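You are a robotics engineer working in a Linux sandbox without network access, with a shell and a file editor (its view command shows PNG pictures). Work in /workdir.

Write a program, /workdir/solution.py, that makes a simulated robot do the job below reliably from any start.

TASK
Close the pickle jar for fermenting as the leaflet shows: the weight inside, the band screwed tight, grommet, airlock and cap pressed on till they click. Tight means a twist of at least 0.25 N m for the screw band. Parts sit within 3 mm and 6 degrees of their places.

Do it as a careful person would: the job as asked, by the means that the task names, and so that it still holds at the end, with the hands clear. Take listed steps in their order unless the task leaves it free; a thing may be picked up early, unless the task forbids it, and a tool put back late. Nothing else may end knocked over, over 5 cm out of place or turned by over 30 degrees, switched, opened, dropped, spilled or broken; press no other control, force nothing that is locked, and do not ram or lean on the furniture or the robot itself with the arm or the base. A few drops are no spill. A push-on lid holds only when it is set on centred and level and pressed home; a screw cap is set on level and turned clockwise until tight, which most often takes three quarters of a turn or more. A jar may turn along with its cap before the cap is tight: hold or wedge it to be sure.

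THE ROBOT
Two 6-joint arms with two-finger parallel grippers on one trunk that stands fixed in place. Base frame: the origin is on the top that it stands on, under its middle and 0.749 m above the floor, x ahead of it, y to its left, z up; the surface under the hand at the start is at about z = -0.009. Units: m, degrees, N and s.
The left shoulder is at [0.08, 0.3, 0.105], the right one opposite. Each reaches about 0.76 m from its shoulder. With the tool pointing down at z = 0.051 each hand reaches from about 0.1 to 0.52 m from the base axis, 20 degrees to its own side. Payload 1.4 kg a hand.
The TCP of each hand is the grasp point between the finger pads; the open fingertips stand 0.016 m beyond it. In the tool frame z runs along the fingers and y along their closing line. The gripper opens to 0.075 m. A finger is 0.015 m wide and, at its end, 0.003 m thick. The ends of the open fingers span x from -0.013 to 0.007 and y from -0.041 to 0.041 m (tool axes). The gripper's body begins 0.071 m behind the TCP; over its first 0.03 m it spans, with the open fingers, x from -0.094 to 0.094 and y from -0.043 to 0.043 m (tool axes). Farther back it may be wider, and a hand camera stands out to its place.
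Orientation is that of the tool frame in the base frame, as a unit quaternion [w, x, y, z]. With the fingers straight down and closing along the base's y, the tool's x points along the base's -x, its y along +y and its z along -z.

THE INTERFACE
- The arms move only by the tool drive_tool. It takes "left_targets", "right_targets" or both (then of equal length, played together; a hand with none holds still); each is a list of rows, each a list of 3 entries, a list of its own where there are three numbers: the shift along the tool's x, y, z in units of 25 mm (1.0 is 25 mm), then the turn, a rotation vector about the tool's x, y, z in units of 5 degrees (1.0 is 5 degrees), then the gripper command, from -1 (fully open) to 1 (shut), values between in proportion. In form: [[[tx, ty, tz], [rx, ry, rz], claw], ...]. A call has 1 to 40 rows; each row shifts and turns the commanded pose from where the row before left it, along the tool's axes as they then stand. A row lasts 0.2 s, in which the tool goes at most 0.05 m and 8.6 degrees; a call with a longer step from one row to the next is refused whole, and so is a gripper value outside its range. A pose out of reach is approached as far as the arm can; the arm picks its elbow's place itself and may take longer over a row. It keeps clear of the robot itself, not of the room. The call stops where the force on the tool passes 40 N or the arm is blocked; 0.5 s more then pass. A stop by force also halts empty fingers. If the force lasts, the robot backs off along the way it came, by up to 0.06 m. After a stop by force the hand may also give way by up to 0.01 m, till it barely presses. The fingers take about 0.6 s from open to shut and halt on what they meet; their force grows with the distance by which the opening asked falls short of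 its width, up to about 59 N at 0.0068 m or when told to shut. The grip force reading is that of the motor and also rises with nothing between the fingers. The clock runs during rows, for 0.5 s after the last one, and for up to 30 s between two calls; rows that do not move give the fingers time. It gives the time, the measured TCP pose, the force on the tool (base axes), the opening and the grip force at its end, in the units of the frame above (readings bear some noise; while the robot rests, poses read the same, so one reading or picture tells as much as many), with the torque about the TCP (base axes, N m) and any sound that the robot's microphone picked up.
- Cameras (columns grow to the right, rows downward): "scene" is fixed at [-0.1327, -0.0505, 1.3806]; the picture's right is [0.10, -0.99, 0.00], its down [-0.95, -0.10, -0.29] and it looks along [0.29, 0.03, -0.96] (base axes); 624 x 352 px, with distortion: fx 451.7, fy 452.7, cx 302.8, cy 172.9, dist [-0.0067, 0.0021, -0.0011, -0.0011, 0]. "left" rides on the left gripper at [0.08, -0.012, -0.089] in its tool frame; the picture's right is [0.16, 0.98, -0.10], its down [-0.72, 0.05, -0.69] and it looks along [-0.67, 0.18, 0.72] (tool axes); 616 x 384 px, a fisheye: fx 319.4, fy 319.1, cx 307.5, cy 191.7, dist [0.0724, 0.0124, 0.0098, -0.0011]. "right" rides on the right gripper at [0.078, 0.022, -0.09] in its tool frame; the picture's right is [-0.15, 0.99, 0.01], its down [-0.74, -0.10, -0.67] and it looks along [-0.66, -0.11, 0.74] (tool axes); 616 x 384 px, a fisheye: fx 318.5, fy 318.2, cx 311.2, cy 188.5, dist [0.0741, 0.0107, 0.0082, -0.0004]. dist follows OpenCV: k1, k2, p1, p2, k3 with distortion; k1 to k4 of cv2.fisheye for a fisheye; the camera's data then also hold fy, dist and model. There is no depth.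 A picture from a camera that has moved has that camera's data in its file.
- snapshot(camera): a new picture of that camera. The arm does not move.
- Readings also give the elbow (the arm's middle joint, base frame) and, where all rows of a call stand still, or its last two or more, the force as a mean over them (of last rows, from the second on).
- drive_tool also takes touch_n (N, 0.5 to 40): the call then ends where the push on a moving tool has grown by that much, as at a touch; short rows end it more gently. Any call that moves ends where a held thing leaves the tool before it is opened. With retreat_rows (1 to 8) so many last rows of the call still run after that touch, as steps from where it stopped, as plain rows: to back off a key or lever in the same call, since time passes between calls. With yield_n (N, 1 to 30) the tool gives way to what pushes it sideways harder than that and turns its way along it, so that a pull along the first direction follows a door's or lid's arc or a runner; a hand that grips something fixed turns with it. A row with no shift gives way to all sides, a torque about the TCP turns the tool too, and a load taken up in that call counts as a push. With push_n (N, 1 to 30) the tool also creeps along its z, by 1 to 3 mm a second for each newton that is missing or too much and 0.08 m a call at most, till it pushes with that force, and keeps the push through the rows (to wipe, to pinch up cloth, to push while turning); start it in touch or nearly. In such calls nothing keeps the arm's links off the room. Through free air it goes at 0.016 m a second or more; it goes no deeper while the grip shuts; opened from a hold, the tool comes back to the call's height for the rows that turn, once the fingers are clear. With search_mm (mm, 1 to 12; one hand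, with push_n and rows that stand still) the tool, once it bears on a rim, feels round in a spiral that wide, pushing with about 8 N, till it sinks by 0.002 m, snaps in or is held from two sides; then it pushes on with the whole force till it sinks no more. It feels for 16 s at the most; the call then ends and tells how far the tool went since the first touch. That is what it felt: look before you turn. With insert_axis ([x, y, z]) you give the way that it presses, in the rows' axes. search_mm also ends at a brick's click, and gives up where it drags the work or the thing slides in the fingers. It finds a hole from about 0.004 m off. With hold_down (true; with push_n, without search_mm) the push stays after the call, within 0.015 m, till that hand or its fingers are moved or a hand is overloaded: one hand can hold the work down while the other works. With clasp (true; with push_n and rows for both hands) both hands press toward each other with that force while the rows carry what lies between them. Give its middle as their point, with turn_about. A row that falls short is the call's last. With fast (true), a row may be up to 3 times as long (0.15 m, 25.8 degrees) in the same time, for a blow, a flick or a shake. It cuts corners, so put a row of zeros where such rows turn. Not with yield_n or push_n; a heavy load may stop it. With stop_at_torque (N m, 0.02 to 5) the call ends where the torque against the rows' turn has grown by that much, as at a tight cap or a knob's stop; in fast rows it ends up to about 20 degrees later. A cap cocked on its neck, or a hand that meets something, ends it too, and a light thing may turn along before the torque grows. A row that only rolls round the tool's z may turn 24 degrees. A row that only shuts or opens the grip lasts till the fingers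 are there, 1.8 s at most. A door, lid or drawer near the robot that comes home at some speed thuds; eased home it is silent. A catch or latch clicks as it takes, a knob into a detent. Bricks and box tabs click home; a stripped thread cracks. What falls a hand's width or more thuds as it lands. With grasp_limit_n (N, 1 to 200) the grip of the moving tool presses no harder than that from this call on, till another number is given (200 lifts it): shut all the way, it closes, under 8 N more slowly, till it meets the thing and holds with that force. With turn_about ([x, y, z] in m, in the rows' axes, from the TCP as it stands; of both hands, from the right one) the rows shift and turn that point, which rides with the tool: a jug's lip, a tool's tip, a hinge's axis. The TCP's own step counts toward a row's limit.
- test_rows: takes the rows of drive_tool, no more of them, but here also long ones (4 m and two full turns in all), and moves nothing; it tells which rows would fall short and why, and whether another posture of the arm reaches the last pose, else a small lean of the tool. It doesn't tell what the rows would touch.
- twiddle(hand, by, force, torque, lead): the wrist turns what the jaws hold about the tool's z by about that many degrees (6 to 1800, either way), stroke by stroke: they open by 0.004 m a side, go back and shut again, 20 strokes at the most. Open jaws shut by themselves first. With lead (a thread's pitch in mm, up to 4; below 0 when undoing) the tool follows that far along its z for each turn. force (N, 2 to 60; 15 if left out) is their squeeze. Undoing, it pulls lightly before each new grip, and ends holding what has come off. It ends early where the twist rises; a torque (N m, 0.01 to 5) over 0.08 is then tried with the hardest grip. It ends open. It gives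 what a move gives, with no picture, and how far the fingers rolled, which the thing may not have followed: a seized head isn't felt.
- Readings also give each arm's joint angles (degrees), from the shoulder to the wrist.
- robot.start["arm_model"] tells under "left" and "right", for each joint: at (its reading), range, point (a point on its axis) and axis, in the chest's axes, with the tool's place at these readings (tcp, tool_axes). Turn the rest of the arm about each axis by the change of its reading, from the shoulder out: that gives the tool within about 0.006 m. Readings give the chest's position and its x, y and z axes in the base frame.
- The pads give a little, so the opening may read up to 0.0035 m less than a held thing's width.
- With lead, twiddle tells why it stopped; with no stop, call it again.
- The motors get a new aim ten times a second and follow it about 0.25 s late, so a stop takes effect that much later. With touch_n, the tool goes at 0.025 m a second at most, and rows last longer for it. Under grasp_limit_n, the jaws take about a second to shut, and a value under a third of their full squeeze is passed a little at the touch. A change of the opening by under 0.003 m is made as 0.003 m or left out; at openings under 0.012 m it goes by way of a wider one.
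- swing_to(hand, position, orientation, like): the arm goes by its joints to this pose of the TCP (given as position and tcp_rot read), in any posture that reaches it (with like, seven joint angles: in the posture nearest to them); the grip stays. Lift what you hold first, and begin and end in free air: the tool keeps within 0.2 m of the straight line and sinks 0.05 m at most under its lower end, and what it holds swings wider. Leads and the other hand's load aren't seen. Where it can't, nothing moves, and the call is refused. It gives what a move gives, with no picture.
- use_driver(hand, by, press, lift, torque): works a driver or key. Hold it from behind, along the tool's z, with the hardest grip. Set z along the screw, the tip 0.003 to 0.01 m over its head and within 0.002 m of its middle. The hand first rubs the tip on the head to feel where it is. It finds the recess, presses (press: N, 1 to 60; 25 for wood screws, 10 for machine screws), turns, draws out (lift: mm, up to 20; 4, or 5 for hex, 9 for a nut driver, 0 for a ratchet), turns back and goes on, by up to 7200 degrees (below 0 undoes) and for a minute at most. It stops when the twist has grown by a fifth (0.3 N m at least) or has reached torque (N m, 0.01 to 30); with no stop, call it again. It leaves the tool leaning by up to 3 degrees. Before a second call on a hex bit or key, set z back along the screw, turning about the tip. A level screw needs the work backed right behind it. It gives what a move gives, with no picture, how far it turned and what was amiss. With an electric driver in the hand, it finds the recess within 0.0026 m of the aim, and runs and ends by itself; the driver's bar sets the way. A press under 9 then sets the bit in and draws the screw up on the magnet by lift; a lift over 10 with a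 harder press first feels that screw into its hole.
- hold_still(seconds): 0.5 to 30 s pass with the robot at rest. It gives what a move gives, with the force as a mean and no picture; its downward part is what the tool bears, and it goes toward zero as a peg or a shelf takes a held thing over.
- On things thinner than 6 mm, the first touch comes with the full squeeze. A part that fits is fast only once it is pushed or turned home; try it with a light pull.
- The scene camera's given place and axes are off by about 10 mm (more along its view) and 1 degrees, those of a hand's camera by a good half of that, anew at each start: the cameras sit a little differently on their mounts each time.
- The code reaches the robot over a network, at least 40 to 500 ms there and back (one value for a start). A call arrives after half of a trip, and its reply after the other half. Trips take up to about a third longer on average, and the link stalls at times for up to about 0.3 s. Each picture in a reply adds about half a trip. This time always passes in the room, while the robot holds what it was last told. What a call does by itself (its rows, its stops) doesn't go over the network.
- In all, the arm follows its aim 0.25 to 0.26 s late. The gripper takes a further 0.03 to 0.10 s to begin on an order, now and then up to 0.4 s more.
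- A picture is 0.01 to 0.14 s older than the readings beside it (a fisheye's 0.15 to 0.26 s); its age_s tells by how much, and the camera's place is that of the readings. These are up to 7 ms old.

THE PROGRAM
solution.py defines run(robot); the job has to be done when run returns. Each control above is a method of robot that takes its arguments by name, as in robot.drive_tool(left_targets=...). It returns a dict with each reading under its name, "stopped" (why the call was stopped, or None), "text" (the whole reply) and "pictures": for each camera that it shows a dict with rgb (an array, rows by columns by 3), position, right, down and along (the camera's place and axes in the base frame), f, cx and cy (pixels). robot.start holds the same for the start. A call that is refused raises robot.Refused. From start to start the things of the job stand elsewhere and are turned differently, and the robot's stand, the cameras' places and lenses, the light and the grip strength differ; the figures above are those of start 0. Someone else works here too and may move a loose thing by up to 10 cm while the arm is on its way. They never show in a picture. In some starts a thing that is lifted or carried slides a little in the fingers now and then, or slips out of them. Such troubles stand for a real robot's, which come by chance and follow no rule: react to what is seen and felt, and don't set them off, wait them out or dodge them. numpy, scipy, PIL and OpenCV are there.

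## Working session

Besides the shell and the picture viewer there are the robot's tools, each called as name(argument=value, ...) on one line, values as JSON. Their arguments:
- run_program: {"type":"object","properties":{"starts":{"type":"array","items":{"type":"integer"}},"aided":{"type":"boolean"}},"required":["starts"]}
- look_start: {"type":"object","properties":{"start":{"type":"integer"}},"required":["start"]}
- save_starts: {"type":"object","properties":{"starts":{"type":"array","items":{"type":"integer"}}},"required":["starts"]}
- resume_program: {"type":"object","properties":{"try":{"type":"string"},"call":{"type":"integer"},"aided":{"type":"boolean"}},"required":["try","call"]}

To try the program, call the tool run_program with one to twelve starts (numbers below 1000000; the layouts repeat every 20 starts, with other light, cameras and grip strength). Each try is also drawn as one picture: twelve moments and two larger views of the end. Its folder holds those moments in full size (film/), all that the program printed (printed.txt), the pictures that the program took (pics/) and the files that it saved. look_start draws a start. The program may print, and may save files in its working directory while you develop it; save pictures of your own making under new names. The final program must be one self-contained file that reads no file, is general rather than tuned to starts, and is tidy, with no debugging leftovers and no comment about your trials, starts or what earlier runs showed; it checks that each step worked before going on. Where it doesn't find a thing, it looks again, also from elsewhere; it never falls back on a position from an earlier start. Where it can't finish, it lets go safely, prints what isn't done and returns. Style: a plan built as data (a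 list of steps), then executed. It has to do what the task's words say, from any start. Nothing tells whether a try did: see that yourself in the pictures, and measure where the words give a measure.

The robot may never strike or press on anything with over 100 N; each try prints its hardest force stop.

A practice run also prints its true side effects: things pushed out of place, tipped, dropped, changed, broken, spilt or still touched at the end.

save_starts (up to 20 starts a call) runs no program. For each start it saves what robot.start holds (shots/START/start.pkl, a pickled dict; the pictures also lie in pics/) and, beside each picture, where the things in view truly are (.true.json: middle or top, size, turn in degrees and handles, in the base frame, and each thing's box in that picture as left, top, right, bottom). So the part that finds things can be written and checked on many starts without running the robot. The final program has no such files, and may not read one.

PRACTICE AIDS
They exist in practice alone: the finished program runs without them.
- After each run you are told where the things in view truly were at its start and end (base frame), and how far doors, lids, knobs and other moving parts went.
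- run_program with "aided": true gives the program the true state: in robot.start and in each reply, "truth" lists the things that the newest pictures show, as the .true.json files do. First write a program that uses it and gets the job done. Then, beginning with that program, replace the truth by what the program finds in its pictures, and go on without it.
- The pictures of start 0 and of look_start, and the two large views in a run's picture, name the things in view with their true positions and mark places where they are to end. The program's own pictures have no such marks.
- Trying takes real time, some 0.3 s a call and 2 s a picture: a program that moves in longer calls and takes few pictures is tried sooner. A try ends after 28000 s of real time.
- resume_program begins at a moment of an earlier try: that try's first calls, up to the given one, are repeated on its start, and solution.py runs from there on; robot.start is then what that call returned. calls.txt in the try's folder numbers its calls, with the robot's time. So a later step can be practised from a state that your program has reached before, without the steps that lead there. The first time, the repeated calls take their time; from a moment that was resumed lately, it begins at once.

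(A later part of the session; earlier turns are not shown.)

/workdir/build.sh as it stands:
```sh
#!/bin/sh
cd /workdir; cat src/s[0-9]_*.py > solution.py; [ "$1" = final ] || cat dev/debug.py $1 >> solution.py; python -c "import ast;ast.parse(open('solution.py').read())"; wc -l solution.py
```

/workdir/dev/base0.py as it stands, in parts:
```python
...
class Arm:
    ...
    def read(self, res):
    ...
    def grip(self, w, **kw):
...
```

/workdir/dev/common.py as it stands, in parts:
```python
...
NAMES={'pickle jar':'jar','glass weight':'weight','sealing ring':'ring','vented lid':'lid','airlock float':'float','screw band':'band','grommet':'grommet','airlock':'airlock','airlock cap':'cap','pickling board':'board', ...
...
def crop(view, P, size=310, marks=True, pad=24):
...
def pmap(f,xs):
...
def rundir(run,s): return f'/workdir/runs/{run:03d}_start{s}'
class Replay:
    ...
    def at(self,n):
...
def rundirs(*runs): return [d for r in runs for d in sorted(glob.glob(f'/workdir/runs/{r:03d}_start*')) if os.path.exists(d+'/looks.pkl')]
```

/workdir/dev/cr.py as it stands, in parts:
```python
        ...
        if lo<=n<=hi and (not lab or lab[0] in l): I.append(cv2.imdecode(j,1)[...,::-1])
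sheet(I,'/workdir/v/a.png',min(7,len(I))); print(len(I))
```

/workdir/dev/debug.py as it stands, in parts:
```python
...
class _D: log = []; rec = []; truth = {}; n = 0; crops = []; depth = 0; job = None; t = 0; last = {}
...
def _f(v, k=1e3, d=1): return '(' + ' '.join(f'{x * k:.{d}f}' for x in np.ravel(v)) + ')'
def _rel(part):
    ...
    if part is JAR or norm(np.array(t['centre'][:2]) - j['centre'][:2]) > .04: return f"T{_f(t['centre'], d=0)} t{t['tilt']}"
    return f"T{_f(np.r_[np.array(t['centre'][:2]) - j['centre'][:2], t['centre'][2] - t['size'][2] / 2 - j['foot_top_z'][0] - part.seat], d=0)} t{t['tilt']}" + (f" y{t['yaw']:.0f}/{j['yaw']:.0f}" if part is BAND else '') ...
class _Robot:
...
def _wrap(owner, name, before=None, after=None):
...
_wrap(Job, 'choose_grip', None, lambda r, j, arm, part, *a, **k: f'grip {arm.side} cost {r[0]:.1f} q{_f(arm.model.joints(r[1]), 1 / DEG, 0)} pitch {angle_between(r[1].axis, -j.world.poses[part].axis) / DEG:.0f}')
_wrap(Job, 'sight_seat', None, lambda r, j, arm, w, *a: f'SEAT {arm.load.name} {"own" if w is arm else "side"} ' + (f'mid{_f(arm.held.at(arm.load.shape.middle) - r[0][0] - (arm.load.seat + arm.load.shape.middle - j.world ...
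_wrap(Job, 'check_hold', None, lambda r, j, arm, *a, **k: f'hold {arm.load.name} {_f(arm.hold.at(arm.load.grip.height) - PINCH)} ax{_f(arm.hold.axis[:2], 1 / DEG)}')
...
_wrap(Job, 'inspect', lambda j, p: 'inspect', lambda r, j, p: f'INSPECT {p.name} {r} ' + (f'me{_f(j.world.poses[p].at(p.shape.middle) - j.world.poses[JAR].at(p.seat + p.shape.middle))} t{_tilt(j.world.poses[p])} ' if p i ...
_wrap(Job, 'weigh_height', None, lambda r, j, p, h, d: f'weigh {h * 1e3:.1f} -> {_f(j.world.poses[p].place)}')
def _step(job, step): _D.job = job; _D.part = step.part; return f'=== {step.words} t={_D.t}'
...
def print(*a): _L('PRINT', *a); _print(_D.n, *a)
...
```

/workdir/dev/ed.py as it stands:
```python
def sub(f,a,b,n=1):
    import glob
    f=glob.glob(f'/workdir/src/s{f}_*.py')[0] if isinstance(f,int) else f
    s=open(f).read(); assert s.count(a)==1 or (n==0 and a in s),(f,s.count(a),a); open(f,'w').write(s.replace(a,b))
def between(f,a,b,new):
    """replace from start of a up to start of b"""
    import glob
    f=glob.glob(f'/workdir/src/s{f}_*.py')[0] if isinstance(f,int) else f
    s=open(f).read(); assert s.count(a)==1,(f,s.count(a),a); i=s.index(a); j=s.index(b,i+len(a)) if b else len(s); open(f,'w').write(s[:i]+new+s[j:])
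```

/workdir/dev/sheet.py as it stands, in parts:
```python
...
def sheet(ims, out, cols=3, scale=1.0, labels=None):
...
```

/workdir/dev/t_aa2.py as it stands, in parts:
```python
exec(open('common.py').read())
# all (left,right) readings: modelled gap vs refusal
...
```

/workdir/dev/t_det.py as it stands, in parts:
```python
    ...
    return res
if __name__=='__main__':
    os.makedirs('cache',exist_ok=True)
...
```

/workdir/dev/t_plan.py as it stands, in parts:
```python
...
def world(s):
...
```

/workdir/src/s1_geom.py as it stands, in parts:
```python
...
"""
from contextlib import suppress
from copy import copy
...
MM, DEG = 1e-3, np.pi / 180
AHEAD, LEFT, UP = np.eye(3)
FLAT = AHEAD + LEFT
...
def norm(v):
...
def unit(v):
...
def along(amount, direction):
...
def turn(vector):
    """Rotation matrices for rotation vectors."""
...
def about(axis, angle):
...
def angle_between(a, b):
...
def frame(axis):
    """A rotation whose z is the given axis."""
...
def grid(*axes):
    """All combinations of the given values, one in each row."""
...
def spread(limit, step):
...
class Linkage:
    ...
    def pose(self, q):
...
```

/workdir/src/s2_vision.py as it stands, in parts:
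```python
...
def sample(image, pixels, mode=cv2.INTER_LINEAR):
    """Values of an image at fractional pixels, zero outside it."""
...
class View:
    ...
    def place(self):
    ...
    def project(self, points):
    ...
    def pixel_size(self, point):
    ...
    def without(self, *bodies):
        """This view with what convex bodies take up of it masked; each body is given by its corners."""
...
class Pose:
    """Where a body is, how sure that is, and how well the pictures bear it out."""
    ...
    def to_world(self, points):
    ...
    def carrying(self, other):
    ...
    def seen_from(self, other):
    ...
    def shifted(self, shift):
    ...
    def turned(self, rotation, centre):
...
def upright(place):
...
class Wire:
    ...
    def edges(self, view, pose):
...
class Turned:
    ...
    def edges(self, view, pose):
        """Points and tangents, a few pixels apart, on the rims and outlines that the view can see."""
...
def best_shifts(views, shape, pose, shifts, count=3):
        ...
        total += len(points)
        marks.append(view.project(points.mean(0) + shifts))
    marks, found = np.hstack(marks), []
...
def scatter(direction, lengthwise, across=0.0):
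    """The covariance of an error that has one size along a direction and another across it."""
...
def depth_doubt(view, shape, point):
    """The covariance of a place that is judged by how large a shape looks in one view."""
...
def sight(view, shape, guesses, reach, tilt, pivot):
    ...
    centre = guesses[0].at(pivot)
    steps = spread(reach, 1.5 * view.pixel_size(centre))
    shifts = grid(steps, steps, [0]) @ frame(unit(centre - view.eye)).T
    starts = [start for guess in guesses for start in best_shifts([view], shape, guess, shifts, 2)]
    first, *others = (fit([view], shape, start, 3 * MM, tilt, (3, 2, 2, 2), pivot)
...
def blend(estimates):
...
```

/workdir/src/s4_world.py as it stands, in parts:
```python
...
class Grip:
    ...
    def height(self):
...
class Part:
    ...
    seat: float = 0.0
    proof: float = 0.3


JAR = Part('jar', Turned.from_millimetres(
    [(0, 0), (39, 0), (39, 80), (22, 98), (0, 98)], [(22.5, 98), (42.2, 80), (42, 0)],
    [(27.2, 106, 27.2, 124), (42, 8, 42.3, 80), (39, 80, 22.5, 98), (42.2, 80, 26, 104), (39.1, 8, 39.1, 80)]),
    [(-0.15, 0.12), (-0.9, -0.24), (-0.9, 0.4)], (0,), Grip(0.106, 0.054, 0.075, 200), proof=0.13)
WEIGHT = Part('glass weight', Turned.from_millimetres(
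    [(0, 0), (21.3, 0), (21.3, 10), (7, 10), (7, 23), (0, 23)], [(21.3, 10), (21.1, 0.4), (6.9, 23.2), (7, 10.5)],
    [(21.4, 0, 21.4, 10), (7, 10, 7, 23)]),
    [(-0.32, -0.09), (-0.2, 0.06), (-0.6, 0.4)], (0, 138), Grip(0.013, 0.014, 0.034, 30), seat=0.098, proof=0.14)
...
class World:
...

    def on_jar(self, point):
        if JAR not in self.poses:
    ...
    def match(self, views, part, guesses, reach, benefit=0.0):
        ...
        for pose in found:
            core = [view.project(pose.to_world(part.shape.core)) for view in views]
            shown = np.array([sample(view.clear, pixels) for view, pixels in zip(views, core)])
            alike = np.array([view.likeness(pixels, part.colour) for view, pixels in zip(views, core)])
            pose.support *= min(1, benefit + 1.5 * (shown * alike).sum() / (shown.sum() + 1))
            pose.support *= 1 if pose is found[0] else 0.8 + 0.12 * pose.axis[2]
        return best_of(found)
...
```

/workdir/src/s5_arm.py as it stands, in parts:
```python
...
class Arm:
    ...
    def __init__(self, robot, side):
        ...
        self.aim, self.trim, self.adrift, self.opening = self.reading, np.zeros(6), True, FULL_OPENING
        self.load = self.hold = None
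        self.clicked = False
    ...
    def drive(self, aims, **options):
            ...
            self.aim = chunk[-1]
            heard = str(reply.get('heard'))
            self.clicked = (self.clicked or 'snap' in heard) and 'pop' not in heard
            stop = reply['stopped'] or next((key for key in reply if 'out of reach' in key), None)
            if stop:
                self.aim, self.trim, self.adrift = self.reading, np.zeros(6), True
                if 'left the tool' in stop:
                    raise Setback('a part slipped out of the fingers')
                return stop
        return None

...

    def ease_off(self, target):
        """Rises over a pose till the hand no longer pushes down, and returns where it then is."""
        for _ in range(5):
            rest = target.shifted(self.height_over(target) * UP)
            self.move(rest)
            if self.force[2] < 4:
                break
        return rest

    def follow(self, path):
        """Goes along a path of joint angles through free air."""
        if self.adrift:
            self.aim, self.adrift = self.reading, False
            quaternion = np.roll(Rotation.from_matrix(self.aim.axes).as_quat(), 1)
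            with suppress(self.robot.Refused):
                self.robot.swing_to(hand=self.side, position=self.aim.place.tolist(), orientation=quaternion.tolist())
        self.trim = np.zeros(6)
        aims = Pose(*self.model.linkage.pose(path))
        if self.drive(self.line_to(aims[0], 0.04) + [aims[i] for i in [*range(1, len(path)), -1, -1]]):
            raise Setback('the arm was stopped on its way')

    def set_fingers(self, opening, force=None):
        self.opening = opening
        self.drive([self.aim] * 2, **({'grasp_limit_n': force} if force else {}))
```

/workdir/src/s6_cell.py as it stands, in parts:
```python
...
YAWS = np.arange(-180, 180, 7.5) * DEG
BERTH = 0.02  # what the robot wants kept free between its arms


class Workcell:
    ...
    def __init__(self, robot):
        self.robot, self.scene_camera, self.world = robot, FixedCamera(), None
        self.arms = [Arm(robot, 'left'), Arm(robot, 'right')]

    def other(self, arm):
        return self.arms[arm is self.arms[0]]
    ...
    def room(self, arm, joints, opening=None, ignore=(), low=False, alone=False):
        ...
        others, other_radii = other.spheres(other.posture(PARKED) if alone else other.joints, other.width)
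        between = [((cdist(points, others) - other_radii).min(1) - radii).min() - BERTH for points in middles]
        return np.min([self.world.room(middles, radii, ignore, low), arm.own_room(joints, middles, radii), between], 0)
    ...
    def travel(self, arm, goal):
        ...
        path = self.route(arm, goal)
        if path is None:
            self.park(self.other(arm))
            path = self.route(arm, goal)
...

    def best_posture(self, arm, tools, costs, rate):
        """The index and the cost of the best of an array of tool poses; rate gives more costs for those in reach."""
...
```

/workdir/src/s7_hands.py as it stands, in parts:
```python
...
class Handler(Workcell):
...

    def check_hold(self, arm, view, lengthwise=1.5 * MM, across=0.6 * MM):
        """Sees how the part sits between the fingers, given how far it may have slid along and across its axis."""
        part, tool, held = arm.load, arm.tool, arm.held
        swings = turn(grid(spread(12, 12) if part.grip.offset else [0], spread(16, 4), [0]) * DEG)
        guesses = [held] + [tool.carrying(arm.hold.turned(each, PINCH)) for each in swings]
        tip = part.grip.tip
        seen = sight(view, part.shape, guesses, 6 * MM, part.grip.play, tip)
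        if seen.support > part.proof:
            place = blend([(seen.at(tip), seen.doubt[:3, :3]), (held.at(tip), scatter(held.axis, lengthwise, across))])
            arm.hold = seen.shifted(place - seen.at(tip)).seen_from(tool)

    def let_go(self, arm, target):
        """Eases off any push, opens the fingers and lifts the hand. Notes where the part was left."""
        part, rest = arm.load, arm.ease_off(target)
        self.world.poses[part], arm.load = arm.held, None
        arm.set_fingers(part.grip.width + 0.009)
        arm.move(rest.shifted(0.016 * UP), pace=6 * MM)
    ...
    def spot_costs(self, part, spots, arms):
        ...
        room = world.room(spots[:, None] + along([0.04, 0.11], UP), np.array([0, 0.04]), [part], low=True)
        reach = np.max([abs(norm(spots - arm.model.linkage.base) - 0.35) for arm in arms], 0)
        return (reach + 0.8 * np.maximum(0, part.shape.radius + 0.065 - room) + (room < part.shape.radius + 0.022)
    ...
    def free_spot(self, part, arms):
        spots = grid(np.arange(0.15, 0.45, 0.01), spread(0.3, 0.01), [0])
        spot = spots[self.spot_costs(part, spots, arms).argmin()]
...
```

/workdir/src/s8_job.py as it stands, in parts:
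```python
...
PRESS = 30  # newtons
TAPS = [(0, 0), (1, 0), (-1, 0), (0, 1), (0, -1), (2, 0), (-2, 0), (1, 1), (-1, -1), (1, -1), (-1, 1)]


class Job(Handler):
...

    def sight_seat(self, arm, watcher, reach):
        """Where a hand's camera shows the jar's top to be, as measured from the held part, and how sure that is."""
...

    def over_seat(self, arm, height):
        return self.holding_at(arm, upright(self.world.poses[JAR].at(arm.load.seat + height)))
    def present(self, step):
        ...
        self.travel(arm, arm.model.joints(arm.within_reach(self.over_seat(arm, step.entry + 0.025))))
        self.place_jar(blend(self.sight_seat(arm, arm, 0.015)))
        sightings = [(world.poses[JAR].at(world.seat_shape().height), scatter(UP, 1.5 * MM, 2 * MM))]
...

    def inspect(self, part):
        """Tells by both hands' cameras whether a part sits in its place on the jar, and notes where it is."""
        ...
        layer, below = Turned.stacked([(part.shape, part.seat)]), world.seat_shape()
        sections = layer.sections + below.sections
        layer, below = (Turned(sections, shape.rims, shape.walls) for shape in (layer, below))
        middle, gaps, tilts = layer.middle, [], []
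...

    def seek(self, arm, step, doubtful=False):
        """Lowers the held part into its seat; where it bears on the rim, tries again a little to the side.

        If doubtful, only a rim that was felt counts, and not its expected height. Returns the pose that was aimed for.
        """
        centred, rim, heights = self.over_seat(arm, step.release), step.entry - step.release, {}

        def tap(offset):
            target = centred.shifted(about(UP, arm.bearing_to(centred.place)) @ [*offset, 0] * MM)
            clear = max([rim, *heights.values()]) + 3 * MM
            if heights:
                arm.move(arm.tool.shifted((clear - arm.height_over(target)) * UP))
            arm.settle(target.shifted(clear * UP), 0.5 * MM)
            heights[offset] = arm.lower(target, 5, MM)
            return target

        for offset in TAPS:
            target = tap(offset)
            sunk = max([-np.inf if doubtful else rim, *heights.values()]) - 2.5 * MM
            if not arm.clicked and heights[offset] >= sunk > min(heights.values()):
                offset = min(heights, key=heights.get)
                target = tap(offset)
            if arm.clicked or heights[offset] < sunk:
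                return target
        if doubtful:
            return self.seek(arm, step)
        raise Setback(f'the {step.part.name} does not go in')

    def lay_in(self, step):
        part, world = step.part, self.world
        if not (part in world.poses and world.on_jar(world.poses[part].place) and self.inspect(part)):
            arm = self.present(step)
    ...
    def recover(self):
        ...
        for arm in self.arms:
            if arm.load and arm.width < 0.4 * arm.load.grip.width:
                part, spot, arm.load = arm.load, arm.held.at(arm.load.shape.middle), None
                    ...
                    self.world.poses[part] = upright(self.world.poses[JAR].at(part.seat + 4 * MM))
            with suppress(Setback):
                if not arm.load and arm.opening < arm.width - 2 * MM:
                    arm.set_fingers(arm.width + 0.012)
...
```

```bash
cd /workdir/dev && cat > e8.py <<'E'
from ed import *
sub(2,"marks.append(view.project(points.mean(0) + shifts))","marks.append(view.project(pose.place + shifts))")
sub(2,"""    steps = spread(reach, 1.5 * view.pixel_size(centre))
    shifts = grid(steps, steps, [0]) @ frame(unit(centre - view.eye)).T
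""","""    ray, step = centre - view.eye, 1.5 * view.pixel_size(centre)
    steps, depths = spread(reach, step), spread(reach, step * norm(ray) / shape.radius)
    shifts = grid(steps, steps, depths) @ frame(unit(ray)).T
""")
# colour share
sub(4,"""            core = [view.project(pose.to_world(part.shape.core)) for view in views]
            shown = np.array([sample(view.clear, pixels) for view, pixels in zip(views, core)])
            alike = np.array([view.likeness(pixels, part.colour) for view, pixels in zip(views, core)])
            pose.support *= min(1, benefit + 1.5 * (shown * alike).sum() / (shown.sum() + 1))
""","""            pose.support *= min(1, benefit + 1.5 * part.likeness(views, pose))
""")
sub(4,"""    proof: float = 0.3

""","""    proof: float = 0.3

    def likeness(self, views, pose):
        \"\"\"The share of the part that shows its colour in the views, if it is at a pose.\"\"\"
        core = [view.project(pose.to_world(self.shape.core)) for view in views]
        shown = np.array([sample(view.clear, pixels) for view, pixels in zip(views, core)])
        alike = np.array([view.likeness(pixels, self.colour) for view, pixels in zip(views, core)])
        return (shown * alike).sum() / (shown.sum() + 1)

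""")
# arm
sub(5,"""            heard = str(reply.get('heard'))
            self.clicked = (self.clicked or 'snap' in heard) and 'pop' not in heard
            stop = reply['stopped'] or next((key for key in reply if 'out of reach' in key), None)
            if stop:
                self.aim, self.trim, self.adrift = self.reading, np.zeros(6), True
                if 'left the tool' in stop:
                    raise Setback('a part slipped out of the fingers')
                return stop
""","""            for sound in re.findall('snap|pop', str(reply.get('heard'))):
                self.clicked = sound == 'snap'
            stop = reply['stopped'] or next((key for key in reply if 'out of reach' in key), '')
            if stop:
                self.aim, self.trim, self.adrift = self.reading, np.zeros(6), True
            if self.load and ('left the tool' in stop or self.width < 0.4 * self.load.grip.width):
                self.dropped, self.load = self.load, None
                raise Setback(f'the {self.dropped.name} slipped out of the fingers')
            if stop:
                return stop
""")
sub(5,"self.load = self.hold = None","self.load = self.hold = self.dropped = None")
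sub(1,"from contextlib import suppress","import re\nfrom contextlib import suppress")
between(5,"    def ease_off(","    def follow(",'''    def ease_off(self, target):
        """Rises over a pose till the hand barely pushes down, and returns where it then is."""
        for _ in range(5):
            if self.force[2] < 7:
                break
            self.move(target.shifted((self.height_over(target) - MM) * UP))
        return target.shifted(self.height_over(target) * UP)

''')
between(5,"    def follow(","    def set_fingers(",'''    def follow(self, path):
        """Goes along a path of joint angles through free air. If it is stopped, it backs off and returns why."""
        if self.adrift:
            self.aim, self.adrift = self.reading, False
            quaternion = np.roll(Rotation.from_matrix(self.aim.axes).as_quat(), 1)
            with suppress(self.robot.Refused):
                self.robot.swing_to(hand=self.side, position=self.aim.place.tolist(), orientation=quaternion.tolist())
        self.trim = np.zeros(6)
        aims = Pose(*self.model.linkage.pose(path))
        stop = self.drive(self.line_to(aims[0], 0.04) + [aims[i] for i in [*range(1, len(path)), -1, -1]])
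        if stop:
            self.drive(self.line_to(aims[max(0, norm(path - self.joints).argmin() - 3)], 0.012))
        return stop

''')
sub(6,"BERTH = 0.02  # what the robot wants kept free between its arms\n","")
sub(6,"""        self.arms = [Arm(robot, 'left'), Arm(robot, 'right')]
""","""        self.arms = [Arm(robot, 'left'), Arm(robot, 'right')]
        self.berth = 0.02  # what the robot wants kept free between its arms
""")
sub(6,".min() - BERTH for",".min() - self.berth for")
between(6,"        if path is None:\n            raise Setback('there is no free way for the arm')","    def best_posture(",'''        self.pursue(arm, path)

    def park(self, arm):
        goal = arm.posture(PARKED)
        if abs(goal - arm.joints).max() > 5 * DEG:
            self.pursue(arm, self.route(arm, goal))

    def pursue(self, arm, path):
        if path is None:
            raise Setback('there is no free way for the arm')
        if arm.follow(path):
            self.berth = min(self.berth + 0.015, 0.05)
            raise Setback('the arm was stopped on its way')

''')
between(7,"    def check_hold(","    def let_go(",'''    def check_hold(self, arm, view, lengthwise=1.5 * MM, across=0.6 * MM):
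        """Sees how the part sits between the fingers, given how sure its place along and across its axis is."""
        part, tool, held = arm.load, arm.tool, arm.held
        if arm.width < 0.8 * part.grip.width:
            return
        swings = turn(grid(spread(12, 12) if part.grip.offset else [0], spread(16, 4), [0]) * DEG)
        guesses = [held] + [tool.carrying(arm.hold.turned(each, PINCH)) for each in swings]
        tip = part.grip.tip
        seen = sight(view, part.shape, guesses, 7 * MM, part.grip.play, tip)
        if seen.support > part.proof:
            slide, doubt, prior = seen.at(tip) - held.at(tip), seen.doubt[:3, :3], scatter(held.axis, lengthwise, across)
            if slide @ np.linalg.solve(doubt + prior, slide) > 5:
                prior += scatter(tool.axes[:, 1], 0.0, 4 * MM)
            arm.hold = seen.shifted(blend([(np.zeros(3), doubt), (-slide, prior)])).seen_from(tool)

''')
sub(7,"""        reach = np.max([abs(norm(spots - arm.model.linkage.base) - 0.35) for arm in arms], 0)""","""        reach = np.max([abs(norm(spots - arm.model.linkage.base) - 0.37) for arm in arms], 0)""")
sub(7,"grid(np.arange(0.15, 0.45, 0.01)","grid(np.arange(0.21, 0.45, 0.01)")
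between(8,"    def sight_seat(","    def over_seat(",'''    def sight_seat(self, arm, reach):
        """Where a hand's own camera shows the jar's top to be, as measured from the held part, and how sure that is."""
        shape, view = self.world.seat_shape(), self.look(arm)
        self.check_hold(arm, view)
        view = view.without(arm.held.to_world(arm.load.shape.hull))
        seat = sight(view, shape, [self.world.poses[JAR]], reach, 0.3 * DEG, shape.height)
        if seat.support < self.world.seat_proof():
            del self.world.poses[JAR]
            raise Setback('the jar is not where it was')
        return [(seat.at(shape.height), seat.doubt[:3, :3] + depth_doubt(view, arm.load.shape, arm.held.place))]

    def sight_gap(self, arm):
        """The same from the other hand's camera, which sees how far the part is from the first one."""
        part, shape, jar = arm.load, self.world.seat_shape(), self.world.poses[JAR]
        view, hand, held = self.look(self.other(arm)), hand_bodies(arm.tool, arm.width), arm.held
        seat = sight(view.without(*hand, held.to_world(part.shape.hull)), shape, [jar], 8 * MM, 0.3 * DEG, shape.height)
        view.eye = view.eye + jar.at(shape.height) - seat.at(shape.height)
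        slides = along(spread(7, 1.5) * MM, unit(held.place - arm.model.camera_on(arm.tool).place))
        guesses = [held] + [held.shifted(slide) for slide in slides]
        seen = sight(view.without(*hand), part.shape, guesses, 3 * MM, 2 * part.grip.play, 0.0)
        if seat.support < self.world.seat_proof() or seen.support < part.proof:
            return []
        return [(jar.at(shape.height) + held.place - seen.place, (seat.doubt + seen.doubt)[:3, :3])]

''')
between(8,"        self.place_jar(blend(self.sight_seat(arm, arm, 0.015)))","    def inspect(",'''        self.place_jar(blend(self.sight_seat(arm, 0.015)))
        top = world.poses[JAR].at(world.seat_shape().height)
        sightings = [(top, scatter(UP, 1.5 * MM, 3 * MM))]
        arm.move(self.over_seat(arm, step.entry + 0.014))
        watched = self.watch(self.other(arm), world.poses[JAR].at(part.seat + step.entry), beside=arm)
        for _ in range(3):
            arm.settle(self.over_seat(arm, step.entry + 8 * MM), MM)
            sightings += self.sight_seat(arm, 7 * MM) + (self.sight_gap(arm) if watched else [])
            self.place_jar(blend(sightings))
            if norm((arm.held.place - world.poses[JAR].place) * FLAT) < 1.5 * MM:
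                break
        arm.hold = arm.held.shifted((top - blend(sightings)) * UP).seen_from(arm.tool)
        return arm

''')
sub(4,"    def on_jar(self, point):",'''    def seat_proof(self):
        return 0.25 if RING in self.fitted else JAR.proof

    def on_jar(self, point):''')
sub(8,"        sections = layer.sections + below.sections\n","        sections = layer.sections + ([] if part is FLOAT else below.sections)\n")
sub(8,"                if seen.support > part.proof:\n                    gaps","                if seen.support > part.proof and part.likeness([view], seen.shifted(part.seat * seen.axis)) > 0.1:\n                    gaps")
between(8,"            if arm.load and arm.width < 0.4 * arm.load.grip.width:","            with suppress(Setback):\n                if not arm.load and",'''            part, arm.dropped = arm.dropped, None
            if part and self.world.on_jar(arm.held.place):
                self.world.poses[part] = upright(self.world.poses[JAR].at(part.seat + 4 * MM))
''')
d='/workdir/dev/debug.py'
sub(d,"_wrap(Job, 'sight_seat', None, lambda r, j, arm, w, *a: f'SEAT {arm.load.name} {\"own\" if w is arm else \"side\"} '","for _n in ('sight_seat', 'sight_gap'): _wrap(Job, _n, None, lambda r, j, arm, *a: f'SEAT {arm.load.name} {\"own\" if a else \"side\"} '")
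sub(d,"_wrap(Job, 'weigh_height'","_wrap(Part, 'likeness', None, lambda r, p, v, pose: f'like {r:.2f}' if _D.caller == 'inspect' else None)\n_wrap(Job, 'present', None, lambda arm, j, s: f'PRESENTED {s.part.name} {arm.side[0]} p{angle_between(arm.tool.axis, -UP) / DEG:.0f} me{_f(arm.held.at(s.part.shape.middle) - j.world.poses[JAR].at(s.part.seat + s.part.shape.middle))} {_rel(s.part)}')\n_wrap(Job, 'weigh_height'")
E
python e8.py; cat > t_pres.py <<'E'
exec(open('common.py').read())
# replays the pictures of each presentation and compares the estimated gap with the truth
_sight=sight; CR=[]
def sight(view,shape,*a):
    r=_sight(view,shape,*a); P=shape.edges(view,r)[0]
    if len(P) and SHOW:
        im=crop(view,P,220); cv2.putText(im,f"{view.L['n']} {r.support:.2f}",(2,12),0,.45,(0,255,0),1); CR.append(im)
    SUP.append(r.support); return r
SUP=[]; SHOW=None
def one(d):
    R=Replay(d); J=R.job; groups=[]; out=[]; E=[]
    for L in R.looks:
        if L['caller']=='take': groups.append([L])
        elif L['caller'] in('sight_seat','sight_gap') and groups and L['n']-groups[-1][-1]['n']<12: groups[-1].append(L)
    for g in groups:
        if len(g)<3 or (SHOW and not SHOW[0]<=g[0]['n']<=SHOW[1]): continue
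        hold=jar=None; S=[]; SUP.clear(); nside=0
        try:
          for i,L in enumerate(g):
            v=R.at(L); J.look=lambda a=None: v; W=J.world; arm=next(a for a in J.arms if a.load); p=arm.load
            if arm.width<.003: raise Setback
            if hold: arm.hold=hold
            if jar: W.poses[JAR]=jar
            if i==0: J.check_hold(arm,v,0.5*MM,3*MM); h0=arm.hold
            elif i==1: J.place_jar(blend(J.sight_seat(arm,.015))); top=W.poses[JAR].at(W.seat_shape().height); S=[(top,scatter(UP,1.5*MM,3*MM))]
            else:
                new=J.sight_seat(arm,7*MM) if v.arm is arm else J.sight_gap(arm); S+=new; nside+=len(new)*(v.arm is not arm); J.place_jar(blend(S))
            hold,jar=arm.hold,W.poses[JAR]
        except Setback as e: out.append(f'{R.name} {g[0]["n"]} {p.name} SETBACK {e}'); continue
        me=(arm.held.at(p.shape.middle)-jar.at(p.seat+p.shape.middle)+(top-blend(S))*UP)*1e3
        t,j=v.T[NAMES[p.name]],v.T['jar']; T=np.r_[np.array(t['centre'][:2])-j['centre'][:2],t['centre'][2]-t['size'][2]/2-j['foot_top_z'][0]-p.seat]*1e3
        E.append((p.name,me-T))
        if VERB or norm((me-T)[:2])>1.6 or abs(me-T)[2]>2 or not nside: out.append(f'{R.name} {g[0]["n"]} {p.name.split()[-1]} {arm.side[0]} p{angle_between(arm.tool.axis,-UP)/DEG:.0f} err {(me-T).round(1)} tilt {angle_between(arm.held.axis,UP)/DEG:.0f}/{t["tilt"]} slide {((hold.at(p.grip.tip)-h0.at(p.grip.tip))*1e3).round(1)} side {nside} sup {np.round(SUP[-4:],2)}')
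    return out,E
if __name__=='__main__':
    VERB='-v' in sys.argv; A=[a for a in sys.argv[1:] if a!='-v']
    if ':' in A[0]:
        for a in A:
            r,s,n=a.split(':'); SHOW=(int(n),int(n)); VERB=1; print(*one(rundir(int(r),s))[0],sep='\n')
        sheet(CR,7,'/workdir/v/a.png')
    else:
        res=pmap(one,rundirs(*map(int,A)))
        for o,_ in res:
            for l in o: print(l)
        E=[e for _,x in res for e in x]
        for p in PARTS[1:]:
            e=np.array([v for n,v in E if n==p.name])
            if len(e): print(p.name,len(e),'mean',e.mean(0).round(1),'sd',e.std(0).round(1))
E
cat sheet.py; time python t_pres.py 14 16 17
```

```text
import sys, pickle, numpy as np, cv2
def sheet(ims, out, cols=3, scale=1.0, labels=None):
    ims=[cv2.resize(np.ascontiguousarray(i),None,fx=scale,fy=scale,interpolation=cv2.INTER_CUBIC if scale>1 else cv2.INTER_AREA) for i in ims]
    h=max(i.shape[0] for i in ims); w=max(i.shape[1] for i in ims)
    rows=-(-len(ims)//cols)
    S=np.zeros((rows*h,cols*w,3),np.uint8)
    for k,i in enumerate(ims):
        if i.ndim==2: i=np.dstack([i]*3)
        S[k//cols*h:k//cols*h+i.shape[0],k%cols*w:k%cols*w+i.shape[1]]=i
        if labels: cv2.putText(S,str(labels[k]),(k%cols*w+3,k//cols*h+13),0,0.45,(0,255,0),1)
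    cv2.imwrite(out,S[...,::-1])
016:1 59 weight l p12 err [-1.   0.8 -2.7] tilt 0/1 slide [ 0.2  0.4 -0.5] side 1 sup [0.37 0.39 0.26 0.24]
016:1 107 ring l p10 err [-1.2  0.8 -2.6] tilt 0/1 slide [-0.3 -0.1  0.1] side 2 sup [0.7  0.33 0.29 0.4 ]
016:1 153 lid l p10 err [-0.4  0.2  0.3] tilt 0/1 slide [-0.  -0.1  0.5] side 0 sup [0.59 0.53 0.45 0.26]
016:1 309 grommet r p24 err [-0.2  0.4 -1. ] tilt 1/2 slide [-0.7 -0.1 -1.1] side 0 sup [0.3  0.54 0.54 0.15]
016:14 58 weight r p22 err [ 0.   0.8 -3.5] tilt 0/0 slide [-0.2  0.2  0.4] side 1 sup [0.36 0.32 0.27 0.25]
016:14 310 grommet r p10 err [ 2.   2.8 -5. ] tilt 0/1 slide [ 0.2 -0.6 -0.2] side 0 sup [0.49 0.59 0.49 0.02]
016:19 38 weight l p13 err [-2.9  3.4 -2.4] tilt 0/0 slide [0.2 0.2 0.6] side 0 sup [0.34 0.36 0.4  0.3 ]
016:3 57 weight l p9 err [-0.8  0.5 -2.2] tilt 3/5 slide [-0.1 -0.3 -0.8] side 1 sup [0.4  0.41 0.27 0.2 ]
016:3 107 ring l p9 err [ 0.5 -0.5 -2.4] tilt 0/1 slide [-0.1  0.5  0.8] side 2 sup [0.71 0.48 0.31 0.39]
017:1 55 weight l p11 err [ 0.2  0.4 -2.4] tilt 1/1 slide [ 0.2 -0.1 -0.5] side 1 sup [0.37 0.35 0.24 0.2 ]
017:1 147 vented lid SETBACK 
017:1 193 band l p12 err [-1.3  1.5  0.3] tilt 0/0 slide [ 0.2  0.3 -0.7] side 1 sup [0.52 0.65 0.48 0.47]
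017:1 339 grommet r p22 err [-1.6 -3.3  2.1] tilt 0/1 slide [0. 0. 0.] side 0 sup [0.55 0.54 0.47 0.11]
017:15 60 weight l p13 err [-0.8  0.9 -2.7] tilt 0/1 slide [ 0.1  0.1 -0.4] side 1 sup [0.4  0.48 0.25 0.24]
017:3 109 ring l p8 err [ 0.1  0.2 -2.9] tilt 0/1 slide [-0.4  0.3 -0.3] side 2 sup [0.71 0.48 0.27 0.58]
017:3 320 grommet r p38 err [ 0.9  1.2 -0.9] tilt 6/2 slide [-1.3  0.   5.4] side 0 sup [0.34 0.63 0.54 0.15]
017:8 58 weight l p8 err [-0.6  1.8 -2.4] tilt 0/2 slide [ 0.   0.3 -1.7] side 2 sup [0.49 0.46 0.33 0.24]
screw band 6 mean [-0.6  0.6  0.1] sd [0.5 0.5 0.7]
vented lid 5 mean [-0.4  0.2  0.2] sd [0.4 0.6 0.2]
sealing ring 6 mean [-0.3 -0.1 -1.6] sd [0.6 0.8 1.2]
airlock float 2 mean [-0.1  0.8  0.8] sd [0.4 0.3 0.2]
glass weight 8 mean [-0.8  1.1 -2.5] sd [0.9 1.  0.5]
grommet 8 mean [ 0.4  0.3 -0.4] sd [1.  1.6 2.1]
airlock 2 mean [-0.1  0.6  0.3] sd [0.2 0.4 0.3]
real	0m42.697s
user	1m15.587s
sys	0m7.232s
```

```bash
cd /workdir/dev && sed -i "s#sheet(CR,7,'/workdir/v/a.png')#sheet(CR,'/workdir/v/a.png',7)#" t_pres.py && sed -i "s#    if len(P) and SHOW:#    if len(P) and SHOW and not (os.environ.get('SIDE') and view.arm.load):#" t_pres.py && SIDE=1 python t_pres.py 16:1:309 16:14:310 17:3:320 17:15:333 16:19:38 16:1:153 17:3:58 16:14:58
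```

```text
016:1 309 grommet r p24 err [-0.2  0.4 -1. ] tilt 1/2 slide [-0.7 -0.1 -1.1] side 0 sup [0.3  0.54 0.54 0.15]
016:14 310 grommet r p10 err [ 2.   2.8 -5. ] tilt 0/1 slide [ 0.2 -0.6 -0.2] side 0 sup [0.49 0.59 0.49 0.02]
017:3 320 grommet r p38 err [ 0.9  1.2 -0.9] tilt 6/2 slide [-1.3  0.   5.4] side 0 sup [0.34 0.63 0.54 0.15]
017:15 333 grommet r p14 err [ 0.2 -0.2 -0.7] tilt 1/0 slide [ 0.1 -0.3  0.2] side 1 sup [0.41 0.55 0.55 0.33]
016:19 38 weight l p13 err [-2.9  3.4 -2.4] tilt 0/0 slide [0.2 0.2 0.6] side 0 sup [0.34 0.36 0.4  0.3 ]
016:1 153 lid l p10 err [-0.4  0.2  0.3] tilt 0/1 slide [-0.  -0.1  0.5] side 0 sup [0.59 0.53 0.45 0.26]
017:3 58 weight l p9 err [-0.6  0.5 -1.4] tilt 3/3 slide [ 0.1  0.  -0.1] side 1 sup [0.44 0.47 0.28 0.2 ]
016:14 58 weight r p22 err [ 0.   0.8 -3.5] tilt 0/0 slide [-0.2  0.2  0.4] side 1 sup [0.36 0.32 0.27 0.25]
```

View /workdir/v/a.png

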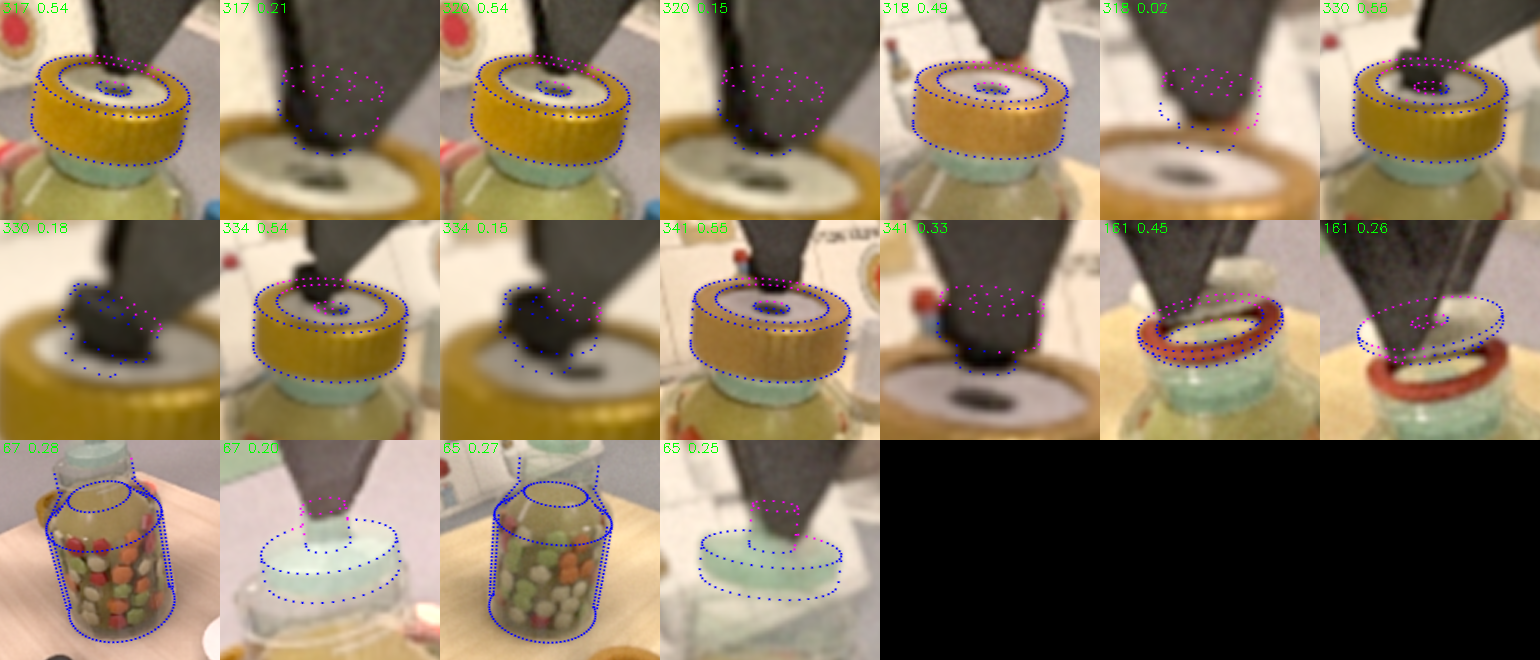

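```bash
cd /workdir/dev && cat > e9.py <<'E'
from ed import *
sub(4,"""    [(0, 0), (39, 0), (39, 80), (22, 98), (0, 98)], [(22.5, 98), (42.2, 80), (42, 0)],
    [(27.2, 106, 27.2, 124), (42, 8, 42.3, 80), (39, 80, 22.5, 98), (42.2, 80, 26, 104), (39.1, 8, 39.1, 80)]),""",
"""    [(0, 0), (39, 0), (39, 82), (22, 100), (0, 100)], [(22.5, 100), (42.2, 82), (42, 1.5)],
    [(27.2, 108, 27.2, 124), (42, 8, 42.3, 82), (39, 82, 22.5, 100), (42.2, 82, 26, 106), (39.1, 8, 39.1, 82)]),""")
sub(8,"seen.support < part.proof:\n            return []","seen.support < 0.8 * part.proof:\n            return []")
sub(8,"TAPS = [(0, 0), (1, 0), (-1, 0), (0, 1), (0, -1), (2, 0), (-2, 0), (1, 1), (-1, -1), (1, -1), (-1, 1)]\n","")
between(8,"    def seek(","    def lay_in(",'''    def seek(self, arm, step, doubtful=False):
        """Lowers the held part into its seat; where it bears on the rim, tries the next likeliest place.

        If doubtful, only a rim that was felt counts, and not its expected height. Returns the pose that was aimed for.
        """
        centred, rim = self.over_seat(arm, step.release), step.entry - step.release
        offsets = grid(spread(6, 0.3), spread(3, 0.3), [0]) * MM
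        odds = np.exp(-norm(offsets / [1.5 * MM, 0.7 * MM, 1]))
        offsets, heights, tried = offsets @ about(UP, -arm.bearing_to(centred.place)), [], []

        def tap(offset):
            target, clear = centred.shifted(offset), max([rim, *heights]) + 3 * MM
            if heights:
                arm.move(arm.tool.shifted((clear - arm.height_over(target)) * UP))
            arm.settle(target.shifted(clear * UP), 0.5 * MM)
            heights.append(arm.lower(target, 5, MM))
            tried.append((arm.tool.place - centred.place) * FLAT)

        for _ in range(8 if doubtful else 14):
            tap(offsets[odds.argmax()])
            odds *= 1 - 0.95 * np.exp(-(norm(offsets - tried[-1]) / (1.1 * MM)) ** 4)
            sunk = max([-np.inf if doubtful else rim, *heights]) - 2.5 * MM
            if not arm.clicked and heights[-1] >= sunk > min(heights):
                tap(tried[np.argmin(heights)])
            if arm.clicked or heights[-1] < sunk:
                return centred.shifted(tried[-1])
        if doubtful:
            return self.seek(arm, step)
        raise Setback(f'the {step.part.name} does not go in')

''')
E
python e9.py; python t_pres.py 16 17 | tail -14; cd ..; ./build.sh
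```

```text
016:14 310 grommet r p10 err [ 2.   2.8 -5. ] tilt 0/1 slide [ 0.2 -0.6 -0.2] side 0 sup [0.49 0.59 0.49 0.02]
016:19 38 weight l p13 err [-1.5  4.2 -0.4] tilt 0/0 slide [0.2 0.2 0.6] side 0 sup [0.34 0.35 0.4  0.35]
017:1 147 vented lid SETBACK 
017:1 193 band l p12 err [-1.3  1.5  0.3] tilt 0/0 slide [ 0.2  0.3 -0.7] side 1 sup [0.52 0.65 0.48 0.47]
017:1 339 grommet r p22 err [-1.6 -3.3  2.1] tilt 0/1 slide [0. 0. 0.] side 0 sup [0.55 0.54 0.47 0.11]
017:15 60 weight l p13 err [-1.1  1.4 -1. ] tilt 0/1 slide [ 0.1  0.1 -0.4] side 1 sup [0.4  0.49 0.24 0.21]
017:8 58 weight l p8 err [-0.8  1.8 -1.9] tilt 0/2 slide [ 0.   0.3 -1.7] side 2 sup [0.49 0.44 0.33 0.26]
screw band 6 mean [-0.6  0.6  0.1] sd [0.5 0.5 0.7]
vented lid 5 mean [-0.4  0.2  0.1] sd [0.4 0.6 0.2]
sealing ring 6 mean [-0.   0.2 -0.6] sd [0.6 0.8 0.7]
airlock float 2 mean [-0.1  0.8  0.8] sd [0.4 0.3 0.2]
glass weight 8 mean [-0.8  1.3 -1.2] sd [0.5 1.3 0.8]
grommet 8 mean [ 0.4  0.2 -0.4] sd [1.  1.6 2.1]
airlock 2 mean [-0.1  0.6  0.3] sd [0.2 0.4 0.3]
1930 solution.py
```

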